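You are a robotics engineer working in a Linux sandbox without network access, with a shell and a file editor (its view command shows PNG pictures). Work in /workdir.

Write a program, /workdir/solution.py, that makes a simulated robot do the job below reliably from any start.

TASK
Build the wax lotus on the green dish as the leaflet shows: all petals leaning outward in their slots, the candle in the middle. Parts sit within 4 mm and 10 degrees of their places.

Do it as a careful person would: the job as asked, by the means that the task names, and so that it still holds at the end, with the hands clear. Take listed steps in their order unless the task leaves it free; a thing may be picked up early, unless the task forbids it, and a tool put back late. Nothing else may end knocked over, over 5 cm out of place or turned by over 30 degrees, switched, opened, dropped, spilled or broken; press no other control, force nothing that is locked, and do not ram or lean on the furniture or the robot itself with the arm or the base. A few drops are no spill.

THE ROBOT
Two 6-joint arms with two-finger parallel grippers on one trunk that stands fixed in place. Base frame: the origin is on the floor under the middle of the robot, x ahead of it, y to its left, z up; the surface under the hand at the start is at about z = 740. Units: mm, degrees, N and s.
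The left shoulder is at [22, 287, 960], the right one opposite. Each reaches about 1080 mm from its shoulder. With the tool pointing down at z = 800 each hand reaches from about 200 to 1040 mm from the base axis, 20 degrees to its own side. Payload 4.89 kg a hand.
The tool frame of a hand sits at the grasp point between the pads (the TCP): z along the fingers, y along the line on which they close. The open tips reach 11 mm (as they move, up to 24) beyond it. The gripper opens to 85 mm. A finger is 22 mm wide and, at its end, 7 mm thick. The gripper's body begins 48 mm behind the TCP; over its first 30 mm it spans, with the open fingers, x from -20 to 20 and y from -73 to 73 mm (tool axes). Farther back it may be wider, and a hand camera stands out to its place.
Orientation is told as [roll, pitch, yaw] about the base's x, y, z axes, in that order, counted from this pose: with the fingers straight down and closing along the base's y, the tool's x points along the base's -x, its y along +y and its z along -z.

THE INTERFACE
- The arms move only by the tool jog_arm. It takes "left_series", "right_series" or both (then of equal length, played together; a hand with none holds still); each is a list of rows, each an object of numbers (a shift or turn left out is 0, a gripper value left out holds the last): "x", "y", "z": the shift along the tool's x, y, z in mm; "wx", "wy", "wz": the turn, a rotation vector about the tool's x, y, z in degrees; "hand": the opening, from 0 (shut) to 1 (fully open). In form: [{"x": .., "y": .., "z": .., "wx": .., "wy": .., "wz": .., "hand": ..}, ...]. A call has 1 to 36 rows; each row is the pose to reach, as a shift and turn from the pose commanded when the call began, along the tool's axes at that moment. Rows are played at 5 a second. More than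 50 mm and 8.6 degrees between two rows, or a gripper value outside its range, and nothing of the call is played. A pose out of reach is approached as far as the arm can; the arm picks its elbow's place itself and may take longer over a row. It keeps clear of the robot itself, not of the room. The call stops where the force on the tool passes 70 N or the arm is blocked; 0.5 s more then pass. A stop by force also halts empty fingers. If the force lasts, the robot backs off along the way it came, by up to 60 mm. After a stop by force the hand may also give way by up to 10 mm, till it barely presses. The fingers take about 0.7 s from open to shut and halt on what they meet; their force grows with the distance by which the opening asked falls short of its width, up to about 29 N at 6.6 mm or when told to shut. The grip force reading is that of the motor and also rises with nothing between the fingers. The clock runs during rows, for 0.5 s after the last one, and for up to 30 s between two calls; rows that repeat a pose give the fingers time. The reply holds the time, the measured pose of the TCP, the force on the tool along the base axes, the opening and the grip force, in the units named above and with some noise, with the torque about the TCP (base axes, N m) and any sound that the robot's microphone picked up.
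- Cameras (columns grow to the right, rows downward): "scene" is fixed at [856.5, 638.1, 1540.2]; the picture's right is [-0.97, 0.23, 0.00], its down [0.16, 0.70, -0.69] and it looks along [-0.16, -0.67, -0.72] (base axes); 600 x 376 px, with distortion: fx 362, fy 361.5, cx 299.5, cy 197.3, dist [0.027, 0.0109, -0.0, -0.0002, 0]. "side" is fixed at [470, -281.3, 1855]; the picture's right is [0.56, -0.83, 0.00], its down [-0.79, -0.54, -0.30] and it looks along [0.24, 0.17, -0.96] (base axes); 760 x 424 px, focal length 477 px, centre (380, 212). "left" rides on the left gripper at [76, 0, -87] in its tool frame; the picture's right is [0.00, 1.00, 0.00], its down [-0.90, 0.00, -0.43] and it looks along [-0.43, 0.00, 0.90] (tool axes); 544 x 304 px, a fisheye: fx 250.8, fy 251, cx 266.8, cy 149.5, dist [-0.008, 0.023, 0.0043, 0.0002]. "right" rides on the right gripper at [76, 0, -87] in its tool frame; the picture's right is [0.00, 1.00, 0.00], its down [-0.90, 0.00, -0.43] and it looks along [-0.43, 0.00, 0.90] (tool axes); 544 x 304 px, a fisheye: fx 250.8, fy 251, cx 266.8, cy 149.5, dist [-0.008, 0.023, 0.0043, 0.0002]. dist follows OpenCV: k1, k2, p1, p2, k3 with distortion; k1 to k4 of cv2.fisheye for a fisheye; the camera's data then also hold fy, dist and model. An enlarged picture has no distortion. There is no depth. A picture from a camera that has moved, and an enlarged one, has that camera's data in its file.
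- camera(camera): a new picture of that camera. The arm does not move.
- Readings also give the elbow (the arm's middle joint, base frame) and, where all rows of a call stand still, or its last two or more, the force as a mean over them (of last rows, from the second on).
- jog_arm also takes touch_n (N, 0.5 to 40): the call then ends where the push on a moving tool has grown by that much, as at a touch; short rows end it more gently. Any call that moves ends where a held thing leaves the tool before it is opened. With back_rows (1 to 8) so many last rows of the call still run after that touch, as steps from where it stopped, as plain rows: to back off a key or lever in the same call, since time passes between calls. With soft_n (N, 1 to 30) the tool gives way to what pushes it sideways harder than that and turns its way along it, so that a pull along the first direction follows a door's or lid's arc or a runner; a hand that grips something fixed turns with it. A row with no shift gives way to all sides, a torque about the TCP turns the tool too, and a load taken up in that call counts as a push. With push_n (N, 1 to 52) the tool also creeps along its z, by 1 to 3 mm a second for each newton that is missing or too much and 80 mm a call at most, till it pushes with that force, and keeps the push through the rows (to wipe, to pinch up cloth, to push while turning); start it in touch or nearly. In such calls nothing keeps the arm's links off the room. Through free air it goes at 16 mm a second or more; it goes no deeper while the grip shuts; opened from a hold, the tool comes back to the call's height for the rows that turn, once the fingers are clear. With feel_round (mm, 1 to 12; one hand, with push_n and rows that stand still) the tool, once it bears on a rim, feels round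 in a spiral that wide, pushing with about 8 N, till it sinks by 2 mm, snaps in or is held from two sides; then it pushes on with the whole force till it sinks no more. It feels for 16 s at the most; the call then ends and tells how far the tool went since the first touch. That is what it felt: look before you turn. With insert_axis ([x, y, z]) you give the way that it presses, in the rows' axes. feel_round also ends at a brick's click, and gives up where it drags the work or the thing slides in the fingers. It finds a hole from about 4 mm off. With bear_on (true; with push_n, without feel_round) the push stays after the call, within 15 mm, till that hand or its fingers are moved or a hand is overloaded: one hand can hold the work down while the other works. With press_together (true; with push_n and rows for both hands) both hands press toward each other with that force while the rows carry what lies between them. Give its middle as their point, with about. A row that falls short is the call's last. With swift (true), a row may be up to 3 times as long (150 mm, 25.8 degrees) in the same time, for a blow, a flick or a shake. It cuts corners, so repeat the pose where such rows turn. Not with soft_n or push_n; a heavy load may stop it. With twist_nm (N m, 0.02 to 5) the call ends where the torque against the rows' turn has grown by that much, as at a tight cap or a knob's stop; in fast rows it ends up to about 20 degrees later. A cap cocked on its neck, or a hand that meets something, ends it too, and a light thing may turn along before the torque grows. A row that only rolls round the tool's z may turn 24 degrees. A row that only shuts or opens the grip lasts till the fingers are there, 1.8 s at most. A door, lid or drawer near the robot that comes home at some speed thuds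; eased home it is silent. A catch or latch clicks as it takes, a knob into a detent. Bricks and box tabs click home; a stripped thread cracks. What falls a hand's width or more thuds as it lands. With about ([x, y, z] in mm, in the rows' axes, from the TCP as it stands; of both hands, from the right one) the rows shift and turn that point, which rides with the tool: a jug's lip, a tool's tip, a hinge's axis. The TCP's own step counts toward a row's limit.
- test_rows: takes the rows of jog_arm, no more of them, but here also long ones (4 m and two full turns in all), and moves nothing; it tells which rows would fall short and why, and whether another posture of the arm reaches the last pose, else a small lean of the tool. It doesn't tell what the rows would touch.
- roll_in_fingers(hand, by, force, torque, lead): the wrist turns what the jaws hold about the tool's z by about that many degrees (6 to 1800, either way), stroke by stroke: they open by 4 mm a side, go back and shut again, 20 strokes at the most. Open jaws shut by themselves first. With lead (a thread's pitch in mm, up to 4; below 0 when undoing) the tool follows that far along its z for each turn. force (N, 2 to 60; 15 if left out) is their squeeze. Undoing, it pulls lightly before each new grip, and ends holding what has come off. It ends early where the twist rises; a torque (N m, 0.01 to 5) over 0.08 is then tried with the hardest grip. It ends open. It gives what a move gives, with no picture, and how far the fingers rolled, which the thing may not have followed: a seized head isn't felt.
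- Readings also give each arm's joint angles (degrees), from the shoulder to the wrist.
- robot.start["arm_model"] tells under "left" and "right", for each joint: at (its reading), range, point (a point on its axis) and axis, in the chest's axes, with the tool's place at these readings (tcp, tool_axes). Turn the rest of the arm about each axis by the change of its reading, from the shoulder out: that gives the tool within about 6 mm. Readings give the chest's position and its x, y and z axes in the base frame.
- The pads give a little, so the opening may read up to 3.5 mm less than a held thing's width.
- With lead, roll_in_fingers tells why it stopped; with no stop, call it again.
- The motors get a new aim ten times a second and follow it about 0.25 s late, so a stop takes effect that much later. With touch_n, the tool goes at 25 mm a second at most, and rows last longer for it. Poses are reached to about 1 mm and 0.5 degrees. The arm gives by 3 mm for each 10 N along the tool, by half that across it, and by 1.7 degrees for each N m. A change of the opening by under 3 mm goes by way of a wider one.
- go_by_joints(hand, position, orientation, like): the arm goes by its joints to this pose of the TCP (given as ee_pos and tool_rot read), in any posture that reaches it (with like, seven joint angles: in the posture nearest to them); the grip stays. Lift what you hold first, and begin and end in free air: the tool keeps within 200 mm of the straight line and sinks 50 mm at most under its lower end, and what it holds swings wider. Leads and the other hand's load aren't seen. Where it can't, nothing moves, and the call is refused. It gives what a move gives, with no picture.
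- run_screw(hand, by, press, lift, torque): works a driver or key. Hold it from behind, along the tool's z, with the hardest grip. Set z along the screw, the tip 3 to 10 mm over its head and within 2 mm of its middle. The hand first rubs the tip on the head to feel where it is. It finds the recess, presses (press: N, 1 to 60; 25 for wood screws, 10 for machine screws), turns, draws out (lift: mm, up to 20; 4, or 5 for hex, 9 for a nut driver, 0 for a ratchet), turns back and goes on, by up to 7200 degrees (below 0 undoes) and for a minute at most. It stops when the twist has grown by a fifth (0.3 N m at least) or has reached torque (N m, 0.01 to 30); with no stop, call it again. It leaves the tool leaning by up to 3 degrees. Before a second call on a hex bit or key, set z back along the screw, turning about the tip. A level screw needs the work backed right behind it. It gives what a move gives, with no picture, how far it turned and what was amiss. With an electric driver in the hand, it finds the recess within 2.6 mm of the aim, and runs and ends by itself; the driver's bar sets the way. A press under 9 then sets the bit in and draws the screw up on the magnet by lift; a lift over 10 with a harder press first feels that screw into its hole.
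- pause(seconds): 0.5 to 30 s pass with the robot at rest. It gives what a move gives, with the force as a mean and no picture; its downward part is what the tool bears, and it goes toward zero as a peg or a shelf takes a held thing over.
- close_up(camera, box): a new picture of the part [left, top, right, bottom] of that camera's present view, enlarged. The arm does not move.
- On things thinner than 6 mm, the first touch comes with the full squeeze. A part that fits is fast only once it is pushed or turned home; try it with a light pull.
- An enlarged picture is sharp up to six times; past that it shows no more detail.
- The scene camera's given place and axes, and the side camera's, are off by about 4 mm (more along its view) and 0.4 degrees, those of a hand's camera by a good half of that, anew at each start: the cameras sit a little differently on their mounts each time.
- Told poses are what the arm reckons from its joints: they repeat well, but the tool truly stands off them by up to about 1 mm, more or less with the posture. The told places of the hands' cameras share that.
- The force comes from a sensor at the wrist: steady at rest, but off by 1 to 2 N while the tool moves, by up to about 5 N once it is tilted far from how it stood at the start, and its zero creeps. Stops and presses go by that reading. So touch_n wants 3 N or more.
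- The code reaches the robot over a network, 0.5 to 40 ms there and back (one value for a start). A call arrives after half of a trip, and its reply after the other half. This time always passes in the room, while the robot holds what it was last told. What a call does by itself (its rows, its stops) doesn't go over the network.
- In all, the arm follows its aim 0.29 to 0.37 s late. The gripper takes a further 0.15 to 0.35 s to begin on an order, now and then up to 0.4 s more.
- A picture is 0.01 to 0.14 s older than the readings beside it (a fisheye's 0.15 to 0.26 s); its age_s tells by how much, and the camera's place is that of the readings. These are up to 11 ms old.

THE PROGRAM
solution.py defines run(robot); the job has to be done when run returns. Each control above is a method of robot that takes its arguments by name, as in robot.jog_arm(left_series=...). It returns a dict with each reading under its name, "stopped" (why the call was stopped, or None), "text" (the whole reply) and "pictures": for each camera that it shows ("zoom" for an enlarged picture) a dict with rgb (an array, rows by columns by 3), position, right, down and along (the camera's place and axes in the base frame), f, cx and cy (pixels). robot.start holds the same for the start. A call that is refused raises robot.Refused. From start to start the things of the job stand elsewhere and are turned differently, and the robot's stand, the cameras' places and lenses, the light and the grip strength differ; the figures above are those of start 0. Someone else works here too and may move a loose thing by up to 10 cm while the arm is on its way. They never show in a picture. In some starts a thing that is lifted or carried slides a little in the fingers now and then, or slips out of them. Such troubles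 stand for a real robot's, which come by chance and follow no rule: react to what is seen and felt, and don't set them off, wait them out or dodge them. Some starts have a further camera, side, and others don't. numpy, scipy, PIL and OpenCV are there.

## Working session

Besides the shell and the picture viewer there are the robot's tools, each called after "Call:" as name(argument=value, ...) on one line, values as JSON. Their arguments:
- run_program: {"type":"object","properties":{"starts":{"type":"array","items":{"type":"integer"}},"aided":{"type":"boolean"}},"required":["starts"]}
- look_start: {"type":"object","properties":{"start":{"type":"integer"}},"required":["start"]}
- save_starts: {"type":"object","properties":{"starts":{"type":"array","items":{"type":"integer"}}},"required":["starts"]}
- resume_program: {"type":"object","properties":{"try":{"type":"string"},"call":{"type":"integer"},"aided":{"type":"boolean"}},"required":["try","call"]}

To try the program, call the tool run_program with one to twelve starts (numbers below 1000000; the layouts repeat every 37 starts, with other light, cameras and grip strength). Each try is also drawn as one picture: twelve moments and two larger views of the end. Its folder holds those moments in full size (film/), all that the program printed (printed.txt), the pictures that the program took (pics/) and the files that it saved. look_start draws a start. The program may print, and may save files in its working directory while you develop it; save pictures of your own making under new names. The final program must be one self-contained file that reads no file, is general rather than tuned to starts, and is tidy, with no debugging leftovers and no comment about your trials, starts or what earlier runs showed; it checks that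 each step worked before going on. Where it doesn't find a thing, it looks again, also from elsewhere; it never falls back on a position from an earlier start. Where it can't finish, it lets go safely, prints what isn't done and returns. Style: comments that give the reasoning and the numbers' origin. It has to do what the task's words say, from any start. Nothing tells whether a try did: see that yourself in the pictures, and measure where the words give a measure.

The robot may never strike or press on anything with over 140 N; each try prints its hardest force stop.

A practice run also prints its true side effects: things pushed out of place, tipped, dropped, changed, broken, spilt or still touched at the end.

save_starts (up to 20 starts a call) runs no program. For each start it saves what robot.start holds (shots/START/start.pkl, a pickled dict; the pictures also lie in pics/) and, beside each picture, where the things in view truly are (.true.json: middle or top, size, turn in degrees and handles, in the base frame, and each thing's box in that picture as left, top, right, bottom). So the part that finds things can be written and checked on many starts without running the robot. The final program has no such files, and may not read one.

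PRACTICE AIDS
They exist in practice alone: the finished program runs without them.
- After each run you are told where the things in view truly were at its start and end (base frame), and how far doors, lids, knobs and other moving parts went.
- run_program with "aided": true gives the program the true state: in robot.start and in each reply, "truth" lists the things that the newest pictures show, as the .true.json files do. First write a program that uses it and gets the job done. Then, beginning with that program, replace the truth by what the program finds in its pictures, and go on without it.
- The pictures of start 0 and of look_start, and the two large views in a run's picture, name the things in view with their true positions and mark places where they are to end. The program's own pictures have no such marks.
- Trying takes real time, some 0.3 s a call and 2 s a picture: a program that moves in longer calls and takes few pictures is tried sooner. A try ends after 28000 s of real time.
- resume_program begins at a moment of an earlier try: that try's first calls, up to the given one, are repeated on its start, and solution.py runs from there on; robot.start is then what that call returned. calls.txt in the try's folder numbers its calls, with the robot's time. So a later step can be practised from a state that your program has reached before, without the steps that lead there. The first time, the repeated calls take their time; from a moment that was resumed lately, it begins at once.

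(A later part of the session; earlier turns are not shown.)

Call:
run_program(starts=[0,1,3,6,7,9,11,12,14,16,17,19], aided=true)

```text
start 0: the program ran to its end; ended at 63 s after 46 calls; force stops 0; side effects: none; picture: runs/008_start0/film.png
truly, at the start (base frame, mm): large red petal middle [700.0, 175.0, 777.0], turned -90.0 degrees; large red petal middle [501.0, 49.0, 742.0], turned -85.0 degrees; large red petal middle [594.0, 17.0, 742.0], turned 68.0 degrees; large red petal middle [764.0, 331.0, 742.0], turned 116.0 degrees; large red petal middle [819.0, 77.0, 748.0], turned 28.0 degrees; large red petal middle [1039.0, 269.0, 742.0], turned -84.0 degrees; large red petal middle [910.0, 220.0, 748.0], turned 107.0 degrees; large red petal middle [674.0, 266.0, 748.0], turned -121.0 degrees; medium pink petal middle [1028.0, -411.0, 742.0], turned -136.0 degrees; medium pink petal middle [617.0, -505.0, 742.0], turned 83.0 degrees; medium pink petal middle [831.0, -540.0, 742.0], turned 52.0 degrees; medium pink petal middle [587.0, -114.0, 742.0], turned 144.0 degrees; medium pink petal middle [550.0, -317.0, 742.0], turned 98.0 degrees; medium pink petal middle [705.0, -484.0, 742.0], turned 29.0 degrees; small white petal middle [637.0, -238.0, 743.0], turned 122.0 degrees; small white petal middle [794.0, -295.0, 749.0], turned 69.0 degrees
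truly, at the end (base frame, mm): large red petal middle [700.0, 175.0, 777.0], turned -90.0 degrees; large red petal middle [501.0, 49.0, 742.0], turned -85.0 degrees; large red petal middle [594.0, 17.0, 742.0], turned 68.0 degrees; large red petal middle [764.0, 331.0, 742.0], turned 116.0 degrees; large red petal middle [819.0, 77.0, 748.0], turned 28.0 degrees; large red petal middle [1039.0, 269.0, 742.0], turned -84.0 degrees; large red petal middle [910.0, 220.0, 748.0], turned 107.0 degrees; large red petal middle [674.0, 266.0, 748.0], turned -121.0 degrees; medium pink petal middle [1028.0, -411.0, 742.0], turned -136.0 degrees; medium pink petal middle [617.0, -505.0, 742.0], turned 83.0 degrees; medium pink petal middle [831.0, -540.0, 742.0], turned 52.0 degrees; medium pink petal middle [587.0, -114.0, 742.0], turned 144.0 degrees; medium pink petal middle [550.0, -317.0, 742.0], turned 98.0 degrees; medium pink petal middle [705.0, -484.0, 742.0], turned 29.0 degrees; small white petal middle [637.0, -238.0, 743.0], turned 122.0 degrees; small white petal middle [794.0, -295.0, 749.0], turned 69.0 degrees
112.94624042510986

start 1: the program ran to its end; ended at 62 s after 46 calls; force stops 0; side effects: none; picture: runs/008_start1/film.png
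truly, at the start (base frame, mm): large red petal middle [646.0, 272.0, 748.0], turned -14.0 degrees; large red petal middle [761.0, 369.0, 742.0], turned 164.0 degrees; large red petal middle [795.0, 300.0, 777.0], turned -90.0 degrees; large red petal middle [789.0, 97.0, 748.0], turned 28.0 degrees; large red petal middle [568.0, -13.0, 742.0], turned 68.0 degrees; large red petal middle [868.0, 346.0, 754.0], turned 168.0 degrees; large red petal middle [944.0, 249.0, 742.0], turned -82.0 degrees; large red petal middle [681.0, 120.0, 750.0], turned -71.0 degrees; medium pink petal middle [593.0, -401.0, 742.0], turned -168.0 degrees; medium pink petal middle [692.0, -302.0, 755.0], turned 18.0 degrees; medium pink petal middle [790.0, -503.0, 742.0], turned -174.0 degrees; medium pink petal middle [628.0, -186.0, 748.0], turned -126.0 degrees; medium pink petal middle [446.0, -196.0, 742.0], turned 80.0 degrees; medium pink petal middle [916.0, -444.0, 742.0], turned -20.0 degrees; small white petal middle [872.0, -252.0, 761.0], turned -25.0 degrees; small white petal middle [849.0, -361.0, 753.0], turned -93.0 degrees
truly, at the end (base frame, mm): large red petal middle [646.0, 272.0, 748.0], turned -14.0 degrees; large red petal middle [761.0, 369.0, 742.0], turned 164.0 degrees; large red petal middle [795.0, 300.0, 777.0], turned -90.0 degrees; large red petal middle [789.0, 97.0, 748.0], turned 28.0 degrees; large red petal middle [568.0, -13.0, 742.0], turned 68.0 degrees; large red petal middle [868.0, 346.0, 754.0], turned 168.0 degrees; large red petal middle [944.0, 249.0, 742.0], turned -82.0 degrees; large red petal middle [681.0, 120.0, 750.0], turned -71.0 degrees; medium pink petal middle [593.0, -401.0, 742.0], turned -168.0 degrees; medium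 pink petal middle [692.0, -302.0, 755.0], turned 18.0 degrees; medium pink petal middle [790.0, -503.0, 742.0], turned -174.0 degrees; medium pink petal middle [628.0, -186.0, 748.0], turned -126.0 degrees; medium pink petal middle [446.0, -196.0, 742.0], turned 80.0 degrees; medium pink petal middle [916.0, -444.0, 742.0], turned -20.0 degrees; small white petal middle [872.0, -252.0, 761.0], turned -25.0 degrees; small white petal middle [849.0, -361.0, 753.0], turned -93.0 degrees
100.20306253433228

start 3: the program ran to its end; ended at 66 s after 46 calls; force stops 0; side effects: none; picture: runs/008_start3/film.png
truly, at the start (base frame, mm): large red petal middle [700.0, 225.0, 777.0], turned -90.0 degrees; large red petal middle [748.0, 421.0, 742.0], turned -42.0 degrees; large red petal middle [603.0, 120.0, 742.0], turned -5.0 degrees; large red petal middle [535.0, -19.0, 742.0], turned 142.0 degrees; large red petal middle [886.0, 36.0, 742.0], turned 18.0 degrees; large red petal middle [930.0, 390.0, 742.0], turned -172.0 degrees; large red petal middle [890.0, 225.0, 777.0], turned -90.0 degrees; large red petal middle [800.0, 114.0, 748.0], turned -62.0 degrees; medium pink petal middle [767.0, -369.0, 754.0], turned -100.0 degrees; medium pink petal middle [621.0, -310.0, 748.0], turned -48.0 degrees; medium pink petal middle [600.0, -142.0, 742.0], turned 164.0 degrees; medium pink petal middle [465.0, -133.0, 742.0], turned 58.0 degrees; medium pink petal middle [773.0, -165.0, 742.0], turned 6.0 degrees; medium pink petal middle [852.0, -465.0, 742.0], turned 13.0 degrees; small white petal middle [636.0, -89.0, 743.0], turned 179.0 degrees; small white petal middle [911.0, -187.0, 743.0], turned 1.0 degrees
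truly, at the end (base frame, mm): large red petal middle [700.0, 225.0, 777.0], turned -90.0 degrees; large red petal middle [748.0, 421.0, 742.0], turned -42.0 degrees; large red petal middle [603.0, 120.0, 742.0], turned -5.0 degrees; large red petal middle [535.0, -19.0, 742.0], turned 142.0 degrees; large red petal middle [886.0, 36.0, 742.0], turned 18.0 degrees; large red petal middle [930.0, 390.0, 742.0], turned -172.0 degrees; large red petal middle [890.0, 225.0, 777.0], turned -90.0 degrees; large red petal middle [800.0, 114.0, 748.0], turned -62.0 degrees; medium pink petal middle [767.0, -369.0, 754.0], turned -100.0 degrees; medium pink petal middle [621.0, -310.0, 748.0], turned -48.0 degrees; medium pink petal middle [600.0, -142.0, 742.0], turned 164.0 degrees; medium pink petal middle [465.0, -133.0, 742.0], turned 58.0 degrees; medium pink petal middle [773.0, -165.0, 742.0], turned 6.0 degrees; medium pink petal middle [852.0, -465.0, 742.0], turned 13.0 degrees; small white petal middle [636.0, -89.0, 743.0], turned 179.0 degrees; small white petal middle [911.0, -187.0, 743.0], turned 1.0 degrees
112.57995390892029

start 6: the program ran to its end; ended at 63 s after 46 calls; force stops 0; side effects: none; picture: runs/008_start6/film.png
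truly, at the start (base frame, mm): large red petal middle [700.0, 275.0, 777.0], turned -90.0 degrees; large red petal middle [545.0, 282.0, 742.0], turned -30.0 degrees; large red petal middle [653.0, 180.0, 744.0], turned -151.0 degrees; large red petal middle [771.0, 135.0, 742.0], turned 94.0 degrees; large red petal middle [876.0, 104.0, 743.0], turned 163.0 degrees; large red petal middle [803.0, 412.0, 742.0], turned 93.0 degrees; large red petal middle [707.0, 432.0, 742.0], turned -115.0 degrees; large red petal middle [995.0, 370.0, 742.0], turned -151.0 degrees; medium pink petal middle [807.0, -335.0, 748.0], turned -121.0 degrees; medium pink petal middle [491.0, -224.0, 742.0], turned 149.0 degrees; medium pink petal middle [555.0, -306.0, 742.0], turned 177.0 degrees; medium pink petal middle [868.0, -410.0, 742.0], turned 77.0 degrees; medium pink petal middle [577.0, -431.0, 742.0], turned 176.0 degrees; medium pink petal middle [629.0, -100.0, 742.0], turned -67.0 degrees; small white petal middle [858.0, -187.0, 763.0], turned 171.0 degrees; small white petal middle [909.0, 71.0, 743.0], turned -25.0 degrees
truly, at the end (base frame, mm): large red petal middle [700.0, 275.0, 777.0], turned -90.0 degrees; large red petal middle [545.0, 282.0, 742.0], turned -30.0 degrees; large red petal middle [653.0, 180.0, 744.0], turned -151.0 degrees; large red petal middle [771.0, 135.0, 742.0], turned 94.0 degrees; large red petal middle [876.0, 104.0, 743.0], turned 163.0 degrees; large red petal middle [803.0, 412.0, 742.0], turned 93.0 degrees; large red petal middle [707.0, 432.0, 742.0], turned -115.0 degrees; large red petal middle [995.0, 370.0, 742.0], turned -151.0 degrees; medium pink petal middle [807.0, -335.0, 748.0], turned -121.0 degrees;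 medium pink petal middle [491.0, -224.0, 742.0], turned 149.0 degrees; medium pink petal middle [555.0, -306.0, 742.0], turned 177.0 degrees; medium pink petal middle [868.0, -410.0, 742.0], turned 77.0 degrees; medium pink petal middle [577.0, -431.0, 742.0], turned 176.0 degrees; medium pink petal middle [629.0, -100.0, 742.0], turned -67.0 degrees; small white petal middle [858.0, -187.0, 763.0], turned 171.0 degrees; small white petal middle [909.0, 71.0, 743.0], turned -25.0 degrees
110.14405822753906

start 7: the program ran to its end; ended at 63 s after 46 calls; force stops 0; side effects: none; picture: runs/008_start7/film.png
truly, at the start (base frame, mm): large red petal middle [919.0, -13.0, 742.0], turned -94.0 degrees; large red petal middle [700.0, 200.0, 777.0], turned -90.0 degrees; large red petal middle [786.0, 399.0, 748.0], turned 164.0 degrees; large red petal middle [517.0, 244.0, 742.0], turned 48.0 degrees; large red petal middle [540.0, 110.0, 742.0], turned 51.0 degrees; large red petal middle [707.0, 359.0, 748.0], turned 170.0 degrees; large red petal middle [695.0, 132.0, 742.0], turned -86.0 degrees; large red petal middle [974.0, 391.0, 742.0], turned -51.0 degrees; medium pink petal middle [572.0, -204.0, 742.0], turned -69.0 degrees; medium pink petal middle [658.0, -280.0, 759.0], turned -94.0 degrees; medium pink petal middle [523.0, -359.0, 742.0], turned 160.0 degrees; medium pink petal middle [825.0, 133.0, 742.0], turned -86.0 degrees; medium pink petal middle [695.0, -458.0, 742.0], turned -138.0 degrees; medium pink petal middle [594.0, -26.0, 742.0], turned -13.0 degrees; small white petal middle [972.0, -321.0, 743.0], turned -22.0 degrees; small white petal middle [911.0, -263.0, 743.0], turned -10.0 degrees
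truly, at the end (base frame, mm): large red petal middle [919.0, -13.0, 742.0], turned -94.0 degrees; large red petal middle [700.0, 200.0, 777.0], turned -90.0 degrees; large red petal middle [786.0, 399.0, 748.0], turned 164.0 degrees; large red petal middle [517.0, 244.0, 742.0], turned 48.0 degrees; large red petal middle [540.0, 110.0, 742.0], turned 51.0 degrees; large red petal middle [707.0, 359.0, 748.0], turned 170.0 degrees; large red petal middle [695.0, 132.0, 742.0], turned -86.0 degrees; large red petal middle [974.0, 391.0, 742.0], turned -51.0 degrees; medium pink petal middle [572.0, -204.0, 742.0], turned -69.0 degrees; medium pink petal middle [658.0, -280.0, 759.0], turned -94.0 degrees; medium pink petal middle [523.0, -359.0, 742.0], turned 160.0 degrees; medium pink petal middle [825.0, 133.0, 742.0], turned -86.0 degrees; medium pink petal middle [695.0, -458.0, 742.0], turned -138.0 degrees; medium pink petal middle [594.0, -26.0, 742.0], turned -13.0 degrees; small white petal middle [972.0, -321.0, 743.0], turned -22.0 degrees; small white petal middle [911.0, -263.0, 743.0], turned -10.0 degrees
108.6514937877655

start 9: the program ran to its end; ended at 64 s after 46 calls; force stops 0; side effects: none; picture: runs/008_start9/film.png
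truly, at the start (base frame, mm): large red petal middle [664.0, 93.0, 742.0], turned -132.0 degrees; large red petal middle [478.0, 231.0, 742.0], turned 51.0 degrees; large red petal middle [476.0, 14.0, 742.0], turned 34.0 degrees; large red petal middle [615.0, 360.0, 742.0], turned 71.0 degrees; large red petal middle [745.0, 150.0, 777.0], turned -90.0 degrees; large red petal middle [775.0, 417.0, 742.0], turned 18.0 degrees; large red petal middle [950.0, 274.0, 742.0], turned -56.0 degrees; large red petal middle [817.0, 113.0, 751.0], turned 52.0 degrees; medium pink petal middle [632.0, -480.0, 742.0], turned 51.0 degrees; medium pink petal middle [809.0, -515.0, 742.0], turned -159.0 degrees; medium pink petal middle [660.0, -366.0, 755.0], turned -179.0 degrees; medium pink petal middle [901.0, -330.0, 742.0], turned -8.0 degrees; medium pink petal middle [799.0, 22.0, 742.0], turned 73.0 degrees; medium pink petal middle [714.0, -251.0, 756.0], turned -153.0 degrees; small white petal middle [566.0, -226.0, 743.0], turned -161.0 degrees; small white petal middle [856.0, -247.0, 745.0], turned 0.0 degrees
truly, at the end (base frame, mm): large red petal middle [664.0, 93.0, 742.0], turned -132.0 degrees; large red petal middle [478.0, 231.0, 742.0], turned 51.0 degrees; large red petal middle [476.0, 14.0, 742.0], turned 34.0 degrees; large red petal middle [615.0, 360.0, 742.0], turned 71.0 degrees; large red petal middle [745.0, 150.0, 777.0], turned -90.0 degrees; large red petal middle [775.0, 417.0, 742.0], turned 18.0 degrees; large red petal middle [950.0, 274.0, 742.0], turned -56.0 degrees; large red petal middle [817.0, 113.0, 751.0], turned 52.0 degrees; medium pink petal middle [632.0, -480.0, 742.0], turned 51.0 degrees; medium pink petal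 middle [809.0, -515.0, 742.0], turned -159.0 degrees; medium pink petal middle [660.0, -366.0, 755.0], turned -179.0 degrees; medium pink petal middle [901.0, -330.0, 742.0], turned -8.0 degrees; medium pink petal middle [799.0, 22.0, 742.0], turned 73.0 degrees; medium pink petal middle [714.0, -251.0, 756.0], turned -153.0 degrees; small white petal middle [566.0, -226.0, 743.0], turned -161.0 degrees; small white petal middle [856.0, -247.0, 745.0], turned 0.0 degrees
102.21217918395996

start 11: the program ran to its end; ended at 65 s after 46 calls; force stops 0; side effects: none; picture: runs/008_start11/film.png
truly, at the start (base frame, mm): large red petal middle [523.0, 116.0, 742.0], turned 99.0 degrees; large red petal middle [761.0, 181.0, 751.0], turned -60.0 degrees; large red petal middle [694.0, 476.0, 742.0], turned 96.0 degrees; large red petal middle [1055.0, 270.0, 742.0], turned -73.0 degrees; large red petal middle [903.0, 196.0, 743.0], turned -31.0 degrees; large red petal middle [971.0, 456.0, 742.0], turned 3.0 degrees; large red petal middle [890.0, 275.0, 777.0], turned -90.0 degrees; large red petal middle [534.0, 246.0, 742.0], turned -58.0 degrees; medium pink petal middle [537.0, -183.0, 742.0], turned -132.0 degrees; medium pink petal middle [563.0, -238.0, 742.0], turned -58.0 degrees; medium pink petal middle [677.0, -446.0, 742.0], turned -173.0 degrees; medium pink petal middle [946.0, -344.0, 742.0], turned -92.0 degrees; medium pink petal middle [761.0, -435.0, 742.0], turned 17.0 degrees; medium pink petal middle [768.0, -329.0, 756.0], turned -68.0 degrees; small white petal middle [902.0, 61.0, 743.0], turned 164.0 degrees; small white petal middle [781.0, -130.0, 743.0], turned -113.0 degrees
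truly, at the end (base frame, mm): large red petal middle [523.0, 116.0, 742.0], turned 99.0 degrees; large red petal middle [761.0, 181.0, 751.0], turned -60.0 degrees; large red petal middle [694.0, 476.0, 742.0], turned 96.0 degrees; large red petal middle [1055.0, 270.0, 742.0], turned -73.0 degrees; large red petal middle [903.0, 196.0, 743.0], turned -31.0 degrees; large red petal middle [971.0, 456.0, 742.0], turned 3.0 degrees; large red petal middle [890.0, 275.0, 777.0], turned -90.0 degrees; large red petal middle [534.0, 246.0, 742.0], turned -58.0 degrees; medium pink petal middle [537.0, -183.0, 742.0], turned -132.0 degrees; medium pink petal middle [563.0, -238.0, 742.0], turned -58.0 degrees; medium pink petal middle [677.0, -446.0, 742.0], turned -173.0 degrees; medium pink petal middle [946.0, -344.0, 742.0], turned -92.0 degrees; medium pink petal middle [761.0, -435.0, 742.0], turned 17.0 degrees; medium pink petal middle [768.0, -329.0, 756.0], turned -68.0 degrees; small white petal middle [902.0, 61.0, 743.0], turned 164.0 degrees; small white petal middle [781.0, -130.0, 743.0], turned -113.0 degrees
114.84153580665588

start 12: the program crashed; ended at 7 s after 4 calls; force stops 0; side effects: none; picture: runs/008_start12/film.png
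truly, at the start (base frame, mm): large red petal middle [648.0, 14.0, 742.0], turned -28.0 degrees; large red petal middle [836.0, 440.0, 742.0], turned 42.0 degrees; large red petal middle [657.0, 383.0, 742.0], turned 69.0 degrees; large red petal middle [613.0, 125.0, 742.0], turned 95.0 degrees; large red petal middle [750.0, 131.0, 749.0], turned 22.0 degrees; large red petal middle [947.0, 323.0, 748.0], turned 141.0 degrees; large red petal middle [604.0, 245.0, 742.0], turned 122.0 degrees; large red petal middle [931.0, 97.0, 748.0], turned 1.0 degrees; medium pink petal middle [760.0, -285.0, 756.0], turned -62.0 degrees; medium pink petal middle [640.0, -128.0, 742.0], turned 156.0 degrees; medium pink petal middle [591.0, -394.0, 742.0], turned 93.0 degrees; medium pink petal middle [842.0, -450.0, 742.0], turned -26.0 degrees; medium pink petal middle [817.0, -256.0, 748.0], turned 71.0 degrees; medium pink petal middle [1093.0, -428.0, 742.0], turned -101.0 degrees; small white petal middle [1007.0, -345.0, 743.0], turned -144.0 degrees; small white petal middle [959.0, -450.0, 743.0], turned 175.0 degrees
truly, at the end (base frame, mm): large red petal middle [648.0, 14.0, 742.0], turned -28.0 degrees; large red petal middle [836.0, 440.0, 742.0], turned 42.0 degrees; large red petal middle [657.0, 383.0, 742.0], turned 69.0 degrees; large red petal middle [613.0, 125.0, 742.0], turned 95.0 degrees; large red petal middle [750.0, 131.0, 749.0], turned 22.0 degrees; large red petal middle [947.0, 323.0, 748.0], turned 141.0 degrees; large red petal middle [604.0, 245.0, 742.0], turned 122.0 degrees; large red petal middle [931.0, 97.0, 748.0], turned 1.0 degrees; medium pink petal middle [760.0, -285.0, 756.0], turned -62.0 degrees; medium pink petal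 middle [640.0, -128.0, 742.0], turned 156.0 degrees; medium pink petal middle [591.0, -394.0, 742.0], turned 93.0 degrees; medium pink petal middle [842.0, -450.0, 742.0], turned -26.0 degrees; medium pink petal middle [817.0, -256.0, 748.0], turned 71.0 degrees; medium pink petal middle [1093.0, -428.0, 742.0], turned -101.0 degrees; small white petal middle [1007.0, -345.0, 743.0], turned -144.0 degrees; small white petal middle [959.0, -450.0, 743.0], turned 175.0 degrees
Traceback (most recent call last):
  File "solution.py", line 424, in run
    T = reach(a, near + [0, 0, 30], yaw + 25 * a.sign, slant, dist)
                 ~~~~~^~~~~~~~~~~~
TypeError: unsupported operand type(s) for +: 'NoneType' and 'list'

start 14: the program ran to its end; ended at 63 s after 46 calls; force stops 0; side effects: none; picture: runs/008_start14/film.png
truly, at the start (base frame, mm): large red petal middle [787.0, 257.0, 750.0], turned 76.0 degrees; large red petal middle [787.0, 45.0, 742.0], turned 29.0 degrees; large red petal middle [639.0, 439.0, 742.0], turned 68.0 degrees; large red petal middle [866.0, 404.0, 742.0], turned 5.0 degrees; large red petal middle [505.0, 66.0, 742.0], turned -68.0 degrees; large red petal middle [472.0, 156.0, 742.0], turned -70.0 degrees; large red petal middle [770.0, 157.0, 754.0], turned 4.0 degrees; large red petal middle [774.0, 398.0, 742.0], turned 103.0 degrees; medium pink petal middle [518.0, -21.0, 742.0], turned 13.0 degrees; medium pink petal middle [565.0, -274.0, 756.0], turned 48.0 degrees; medium pink petal middle [494.0, -416.0, 742.0], turned -147.0 degrees; medium pink petal middle [692.0, -316.0, 742.0], turned 5.0 degrees; medium pink petal middle [669.0, -261.0, 751.0], turned 117.0 degrees; medium pink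 petal middle [418.0, -83.0, 742.0], turned 153.0 degrees; small white petal middle [464.0, -225.0, 743.0], turned 48.0 degrees; small white petal middle [783.0, -384.0, 743.0], turned 82.0 degrees
truly, at the end (base frame, mm): large red petal middle [787.0, 257.0, 750.0], turned 76.0 degrees; large red petal middle [787.0, 45.0, 742.0], turned 29.0 degrees; large red petal middle [639.0, 439.0, 742.0], turned 68.0 degrees; large red petal middle [866.0, 404.0, 742.0], turned 5.0 degrees; large red petal middle [505.0, 66.0, 742.0], turned -68.0 degrees; large red petal middle [472.0, 156.0, 742.0], turned -70.0 degrees; large red petal middle [770.0, 157.0, 754.0], turned 4.0 degrees; large red petal middle [774.0, 398.0, 742.0], turned 103.0 degrees; medium pink petal middle [518.0, -21.0, 742.0], turned 13.0 degrees; medium pink petal middle [565.0, -274.0, 756.0], turned 48.0 degrees; medium pink petal middle [494.0, -416.0, 742.0], turned -147.0 degrees; medium pink petal middle [692.0, -316.0, 742.0], turned 5.0 degrees; medium pink petal middle [669.0, -261.0, 751.0], turned 117.0 degrees; medium pink petal middle [418.0, -83.0, 742.0], turned 153.0 degrees; small white petal middle [464.0, -225.0, 743.0], turned 48.0 degrees; small white petal middle [783.0, -384.0, 743.0], turned 82.0 degrees
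101.1412558555603

start 16: the program ran to its end; ended at 63 s after 46 calls; force stops 0; side effects: none; picture: runs/008_start16/film.png
truly, at the start (base frame, mm): large red petal middle [714.0, 347.0, 754.0], turned 176.0 degrees; large red petal middle [539.0, 107.0, 754.0], turned 25.0 degrees; large red petal middle [630.0, 366.0, 742.0], turned 163.0 degrees; large red petal middle [427.0, 59.0, 742.0], turned 20.0 degrees; large red petal middle [640.0, 95.0, 742.0], turned -129.0 degrees; large red petal middle [560.0, 341.0, 743.0], turned -94.0 degrees; large red petal middle [911.0, 279.0, 742.0], turned -66.0 degrees; large red petal middle [722.0, 100.0, 748.0], turned -10.0 degrees; medium pink petal middle [553.0, -480.0, 742.0], turned 59.0 degrees; medium pink petal middle [831.0, -310.0, 742.0], turned -25.0 degrees; medium pink petal middle [386.0, -14.0, 742.0], turned 24.0 degrees; medium pink petal middle [781.0, -421.0, 742.0], turned 111.0 degrees; medium pink petal middle [601.0, -330.0, 748.0], turned 97.0 degrees; medium pink petal middle [397.0, -366.0, 742.0], turned 85.0 degrees; small white petal middle [751.0, -303.0, 743.0], turned -170.0 degrees; small white petal middle [681.0, -279.0, 755.0], turned 90.0 degrees
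truly, at the end (base frame, mm): large red petal middle [714.0, 347.0, 754.0], turned 176.0 degrees; large red petal middle [539.0, 107.0, 754.0], turned 25.0 degrees; large red petal middle [630.0, 366.0, 742.0], turned 163.0 degrees; large red petal middle [427.0, 59.0, 742.0], turned 20.0 degrees; large red petal middle [640.0, 95.0, 742.0], turned -129.0 degrees; large red petal middle [560.0, 341.0, 743.0], turned -94.0 degrees; large red petal middle [911.0, 279.0, 742.0], turned -66.0 degrees; large red petal middle [722.0, 100.0, 748.0], turned -10.0 degrees; medium pink petal middle [553.0, -480.0, 742.0], turned 59.0 degrees; medium pink petal middle [831.0, -310.0, 742.0], turned -25.0 degrees; medium pink petal middle [386.0, -14.0, 742.0], turned 24.0 degrees; medium pink petal middle [781.0, -421.0, 742.0], turned 111.0 degrees; medium pink petal middle [601.0, -330.0, 748.0], turned 97.0 degrees; medium pink petal middle [397.0, -366.0, 742.0], turned 85.0 degrees; small white petal middle [751.0, -303.0, 743.0], turned -170.0 degrees; small white petal middle [681.0, -279.0, 755.0], turned 90.0 degrees
111.81216621398926

start 17: the program ran to its end; ended at 63 s after 46 calls; force stops 0; side effects: none; picture: runs/008_start17/film.png
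truly, at the start (base frame, mm): large red petal middle [809.0, 493.0, 742.0], turned -51.0 degrees; large red petal middle [713.0, 148.0, 777.0], turned -94.0 degrees; large red petal middle [962.0, 452.0, 742.0], turned -109.0 degrees; large red petal middle [608.0, 249.0, 742.0], turned -175.0 degrees; large red petal middle [755.0, 332.0, 748.0], turned 114.0 degrees; large red petal middle [887.0, 244.0, 749.0], turned 78.0 degrees; large red petal middle [973.0, 356.0, 742.0], turned 119.0 degrees; large red petal middle [573.0, 90.0, 742.0], turned -176.0 degrees; medium pink petal middle [727.0, -108.0, 744.0], turned 25.0 degrees; medium pink petal middle [564.0, -269.0, 742.0], turned 40.0 degrees; medium pink petal middle [567.0, -164.0, 742.0], turned -100.0 degrees; medium pink petal middle [627.0, -113.0, 742.0], turned -170.0 degrees; medium pink petal middle [799.0, -353.0, 744.0], turned -180.0 degrees; medium pink petal middle [878.0, -369.0, 748.0], turned 3.0 degrees; small white petal middle [924.0, 35.0, 743.0], turned -133.0 degrees; small white petal middle [860.0, -121.0, 753.0], turned -114.0 degrees
truly, at the end (base frame, mm): large red petal middle [809.0, 493.0, 742.0], turned -51.0 degrees; large red petal middle [713.0, 148.0, 777.0], turned -94.0 degrees; large red petal middle [962.0, 452.0, 742.0], turned -109.0 degrees; large red petal middle [608.0, 249.0, 742.0], turned -175.0 degrees; large red petal middle [755.0, 332.0, 748.0], turned 114.0 degrees; large red petal middle [887.0, 244.0, 749.0], turned 78.0 degrees; large red petal middle [973.0, 356.0, 742.0], turned 119.0 degrees; large red petal middle [573.0, 90.0, 742.0], turned -176.0 degrees; medium pink petal middle [727.0, -108.0, 744.0], turned 25.0 degrees; medium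 pink petal middle [564.0, -269.0, 742.0], turned 40.0 degrees; medium pink petal middle [567.0, -164.0, 742.0], turned -100.0 degrees; medium pink petal middle [627.0, -113.0, 742.0], turned -170.0 degrees; medium pink petal middle [799.0, -353.0, 744.0], turned -180.0 degrees; medium pink petal middle [878.0, -369.0, 748.0], turned 3.0 degrees; small white petal middle [924.0, 35.0, 743.0], turned -133.0 degrees; small white petal middle [860.0, -121.0, 753.0], turned -114.0 degrees
101.16409707069397

start 19: the program ran to its end; ended at 64 s after 46 calls; force stops 0; side effects: none; picture: runs/008_start19/film.png
truly, at the start (base frame, mm): large red petal middle [700.0, 225.0, 777.0], turned -90.0 degrees; large red petal middle [670.0, 305.0, 748.0], turned -107.0 degrees; large red petal middle [795.0, 300.0, 777.0], turned -90.0 degrees; large red petal middle [791.0, 78.0, 742.0], turned -167.0 degrees; large red petal middle [637.0, 152.0, 749.0], turned -62.0 degrees; large red petal middle [942.0, 384.0, 742.0], turned -92.0 degrees; large red petal middle [890.0, 185.0, 748.0], turned 114.0 degrees; large red petal middle [896.0, 4.0, 742.0], turned -162.0 degrees; medium pink petal middle [629.0, 9.0, 742.0], turned -46.0 degrees; medium pink petal middle [641.0, -172.0, 742.0], turned 72.0 degrees; medium pink petal middle [677.0, -428.0, 750.0], turned 126.0 degrees; medium pink petal middle [1018.0, -259.0, 742.0], turned -33.0 degrees; medium pink petal middle [554.0, -310.0, 742.0], turned 159.0 degrees; medium pink petal middle [820.0, -502.0, 742.0], turned -69.0 degrees; small white petal middle [782.0, -369.0, 750.0], turned 108.0 degrees; small white petal middle [921.0, -183.0, 743.0], turned -95.0 degrees
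truly, at the end (base frame, mm): large red petal middle [700.0, 225.0, 777.0], turned -90.0 degrees; large red petal middle [670.0, 305.0, 748.0], turned -107.0 degrees; large red petal middle [795.0, 300.0, 777.0], turned -90.0 degrees; large red petal middle [791.0, 78.0, 742.0], turned -167.0 degrees; large red petal middle [637.0, 152.0, 749.0], turned -62.0 degrees; large red petal middle [942.0, 384.0, 742.0], turned -92.0 degrees; large red petal middle [890.0, 185.0, 748.0], turned 114.0 degrees; large red petal middle [896.0, 4.0, 742.0], turned -162.0 degrees; medium pink petal middle [629.0, 9.0, 742.0], turned -46.0 degrees; medium pink petal middle [641.0, -172.0, 742.0], turned 72.0 degrees; medium pink petal middle [677.0, -428.0, 750.0], turned 126.0 degrees; medium pink petal middle [1018.0, -259.0, 742.0], turned -33.0 degrees; medium pink petal middle [554.0, -310.0, 742.0], turned 159.0 degrees; medium pink petal middle [820.0, -502.0, 742.0], turned -69.0 degrees; small white petal middle [782.0, -369.0, 750.0], turned 108.0 degrees; small white petal middle [921.0, -183.0, 743.0], turned -95.0 degrees
113.2757580280304
```

```bash
cd /workdir && ls src tmp runs && wc -l src/*.py
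```

```text
runs:
002_start1
003_start0
004_start0
005_start0
006_start0
007_start0
007_start11
007_start16
008_start0
008_start1
008_start11
008_start12
008_start14
008_start16
008_start17
008_start19
008_start3
008_start6
008_start7
008_start9

src:
base.py
cam.py
dish.py
ex1.py
ex2.py
ex3.py
ex4.py
ex5.py
exlib.py
head.py
kin.py

tmp:
dish.png
dishfit.py
dishx.npy
m1.png
m2.png
m3.png
mont.py
o.png
petfit.py
pink.png
pinkx.npy
red.png
redx.npy
showex.py
t.py
u.py
white.png
whitex.npy
   64 src/base.py
  106 src/cam.py
  121 src/dish.py
   17 src/ex1.py
   20 src/ex2.py
   54 src/ex3.py
   33 src/ex4.py
   29 src/ex5.py
   28 src/exlib.py
    9 src/head.py
  170 src/kin.py
  651 total
```

```bash
cd /workdir && cat src/head.py src/kin.py
```

```text
import math
import pickle, time  # DEBUG

import cv2
import numpy as np
from scipy.spatial import ConvexHull, cKDTree
from scipy.spatial.transform import Rotation
LOG = []  # DEBUG

# ---------------------------------------------------------------- geometry helpers
UP = np.array([0., 0., 1.])
DOWN = np.diag([-1., 1., -1.])      # the tool's axes at roll = pitch = yaw = 0


def unit(v):
    return np.asarray(v, float) / np.linalg.norm(v)


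def cross(a, b):
    return np.array([a[1] * b[2] - a[2] * b[1], a[2] * b[0] - a[0] * b[2], a[0] * b[1] - a[1] * b[0]])


def turn(vector):
    """Rotation matrix of a rotation vector given in degrees."""
    return cv2.Rodrigues(np.radians(np.asarray(vector, float)))[0]


def turn_of(R):
    return Rotation.from_matrix(R).as_rotvec(degrees=True)


def rot_x(a):
    return turn([a, 0, 0])


def rot_y(a):
    return turn([0, a, 0])


def rot_z(a):
    return turn([0, 0, a])


def angle(a, b):
    return math.degrees(math.acos(max(-1., min(1., float(unit(a) @ unit(b))))))


class Pose:
    """A rigid placement. pose @ pose chains, pose(points) maps points."""

    def __init__(self, R=None, p=(0, 0, 0)):
        self.R = np.eye(3) if R is None else np.asarray(R, float)
        self.p = np.asarray(p, float)

    def __matmul__(self, other):
        return Pose(self.R @ other.R, self.R @ other.p + self.p)

    def __call__(self, points):
        return np.asarray(points, float) @ self.R.T + self.p

    def inv(self):
        return Pose(self.R.T, -self.R.T @ self.p)

    def shifted(self, d):
        return Pose(self.R, self.p + d)

    def backed(self, d):
        """The same pose, d mm back along its own z."""
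        return self.shifted(-d * self.R[:, 2])

    def gap(self, other):
        return np.linalg.norm(self.p - other.p), np.linalg.norm(turn_of(self.R.T @ other.R))


# ---------------------------------------------------------------- the arms
# Link lengths as they follow from the joint points in robot.start["arm_model"].
UPPER, FORE, SIDEWAYS, WRIST, TOOL = 425., 392., 134., 100., 242.
ROLL_LIMIT = 171.                   # the last joint stops at 175 degrees


def tip_reach(width):
    """How far the finger tips stand beyond the TCP: they swing on 57 mm links, from 11 mm to 24 mm."""
    return 11 + 0.935 * (math.sqrt(57.15 ** 2 - (width / 2 - 4.9) ** 2) - 43.)


class Arm:
    """One arm: its kinematics, and moves given in the base frame."""

    def __init__(self, robot, side):
        self.robot, self.side = robot, side
        self.sign = 1 if side == 'right' else -1
        self.base = np.array(robot.start['chest position']) + robot.start['arm_model'][side]['point'][0]
        self.read(robot.start)
        self.aim = self.pose
        self.opening = 85.

    def read(self, reply):
        get = lambda name: reply[f'{self.side}_{name}']
        self.pose = Pose(Rotation.from_euler('xyz', get('tool_rot'), degrees=True).as_matrix() @ DOWN, get('ee_pos'))
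        self.width, self.force = get('width'), np.array(get('ft_force'))
        self.reply = reply

    def wrist_axes(self, p, z):
        """For a TCP and tool direction: the wrist's centre, the arm plane's normal, the wrist's cross axis."""
        centre = p - TOOL * z
        d = centre - self.base
        pan = math.atan2(d[1], d[0]) - math.asin(self.sign * SIDEWAYS / max(math.hypot(d[0], d[1]), 2 * SIDEWAYS))
        normal = np.array([-math.sin(pan), math.cos(pan), 0.])
        return centre, normal, unit(cross(z, normal))

    def roll(self, pose):
        """The last joint's angle, counted about the tool's z."""
        axis = self.wrist_axes(pose.p, pose.R[:, 2])[2]
        return math.degrees(math.atan2(axis @ pose.R[:, 1], -axis @ pose.R[:, 0]))

    def pose_of(self, p, z, roll):
        x = -self.wrist_axes(p, z)[2]
        return Pose(np.c_[x, cross(z, x), z] @ rot_z(roll), p)

    def joints(self, pose):
        """Elbow, two wrist points and wrist centre for a pose, or None where the arm cannot stand so."""
        z = pose.R[:, 2]
        centre, normal, axis = self.wrist_axes(pose.p, z)
        ahead = cross(normal, UP)
        wrist = centre - WRIST * axis
        r, h = (wrist - self.base) @ ahead, wrist[2] - self.base[2]
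        span = math.hypot(r, h)
        # Stay off the stretched elbow, the folded elbow, the lined-up wrist and the roll's stop.
        if not 260 < span < 808 or abs(z @ normal) > 0.88 or abs(self.roll(pose)) > ROLL_LIMIT:
            return None
        lift = math.atan2(h, r) + math.acos((span ** 2 + UPPER ** 2 - FORE ** 2) / (2 * span * UPPER))
        elbow = self.base + UPPER * (math.cos(lift) * ahead + math.sin(lift) * UP) + 7 * self.sign * normal
        return elbow, wrist - 127 * self.sign * normal, wrist, centre

    def line(self, a, b, step=45., spin=8.):
        """Poses from a to b: the TCP goes straight and the roll never passes its stop."""
        roll_a, roll_b = self.roll(a), self.roll(b)
        gap, turned = a.gap(b)
        n = max(1, math.ceil(gap / step), math.ceil(max(turned, abs(roll_b - roll_a) * 0.8) / spin))
        while True:
            poses = [a] + [self.pose_of(a.p + (b.p - a.p) * t, unit(a.R[:, 2] * (1 - t) + b.R[:, 2] * t),
                                        roll_a + (roll_b - roll_a) * t) for t in np.arange(1, n) / n] + [b]
            if max(u.gap(v)[1] for u, v in zip(poses, poses[1:])) <= spin + 0.3:
                return poses[1:]
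            n = math.ceil(n * 1.15)

    def play(self, poses, opening=None, **options):
        """Play poses as rows. Returns why it stopped, or None."""
        if opening is not None:
            self.opening = opening
        while poses:
            rows = []
            for pose in poses[:36]:
                step = self.aim.inv() @ pose
                spin = turn_of(step.R)
                if np.linalg.norm(spin) > 165:      # a rotation vector flips at 180 degrees
                    break
                rows.append(dict(zip(('x', 'y', 'z', 'wx', 'wy', 'wz'), map(float, np.r_[step.p, spin]))))
                if opening is not None:
                    rows[-1]['hand'] = min(1., opening / 85.)
            reply = self.robot.jog_arm(**{self.side + '_series': rows}, **options)
            self.read(reply)
            self.aim, poses = poses[len(rows) - 1], poses[len(rows):]
            off, turned = self.aim.gap(self.pose)
            if reply['stopped'] or off > 12 or turned > 5:
                self.aim = self.pose
                return reply['stopped'] or 'fell short'
        # Rows count from the robot's own aim, which creeps from call to call; at rest the reading tells it.
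        self.aim = self.pose
        return None

    def move(self, *goals, opening=None, step=45., spin=8., rest=2, **options):
        poses = [self.aim]
        for goal in goals:
            poses += self.line(poses[-1], goal, step, spin)
        return self.play(poses[1:] + poses[-1:] * rest, opening, **options)

    def grip(self, opening):
        self.play([self.aim] * 3, opening)
```

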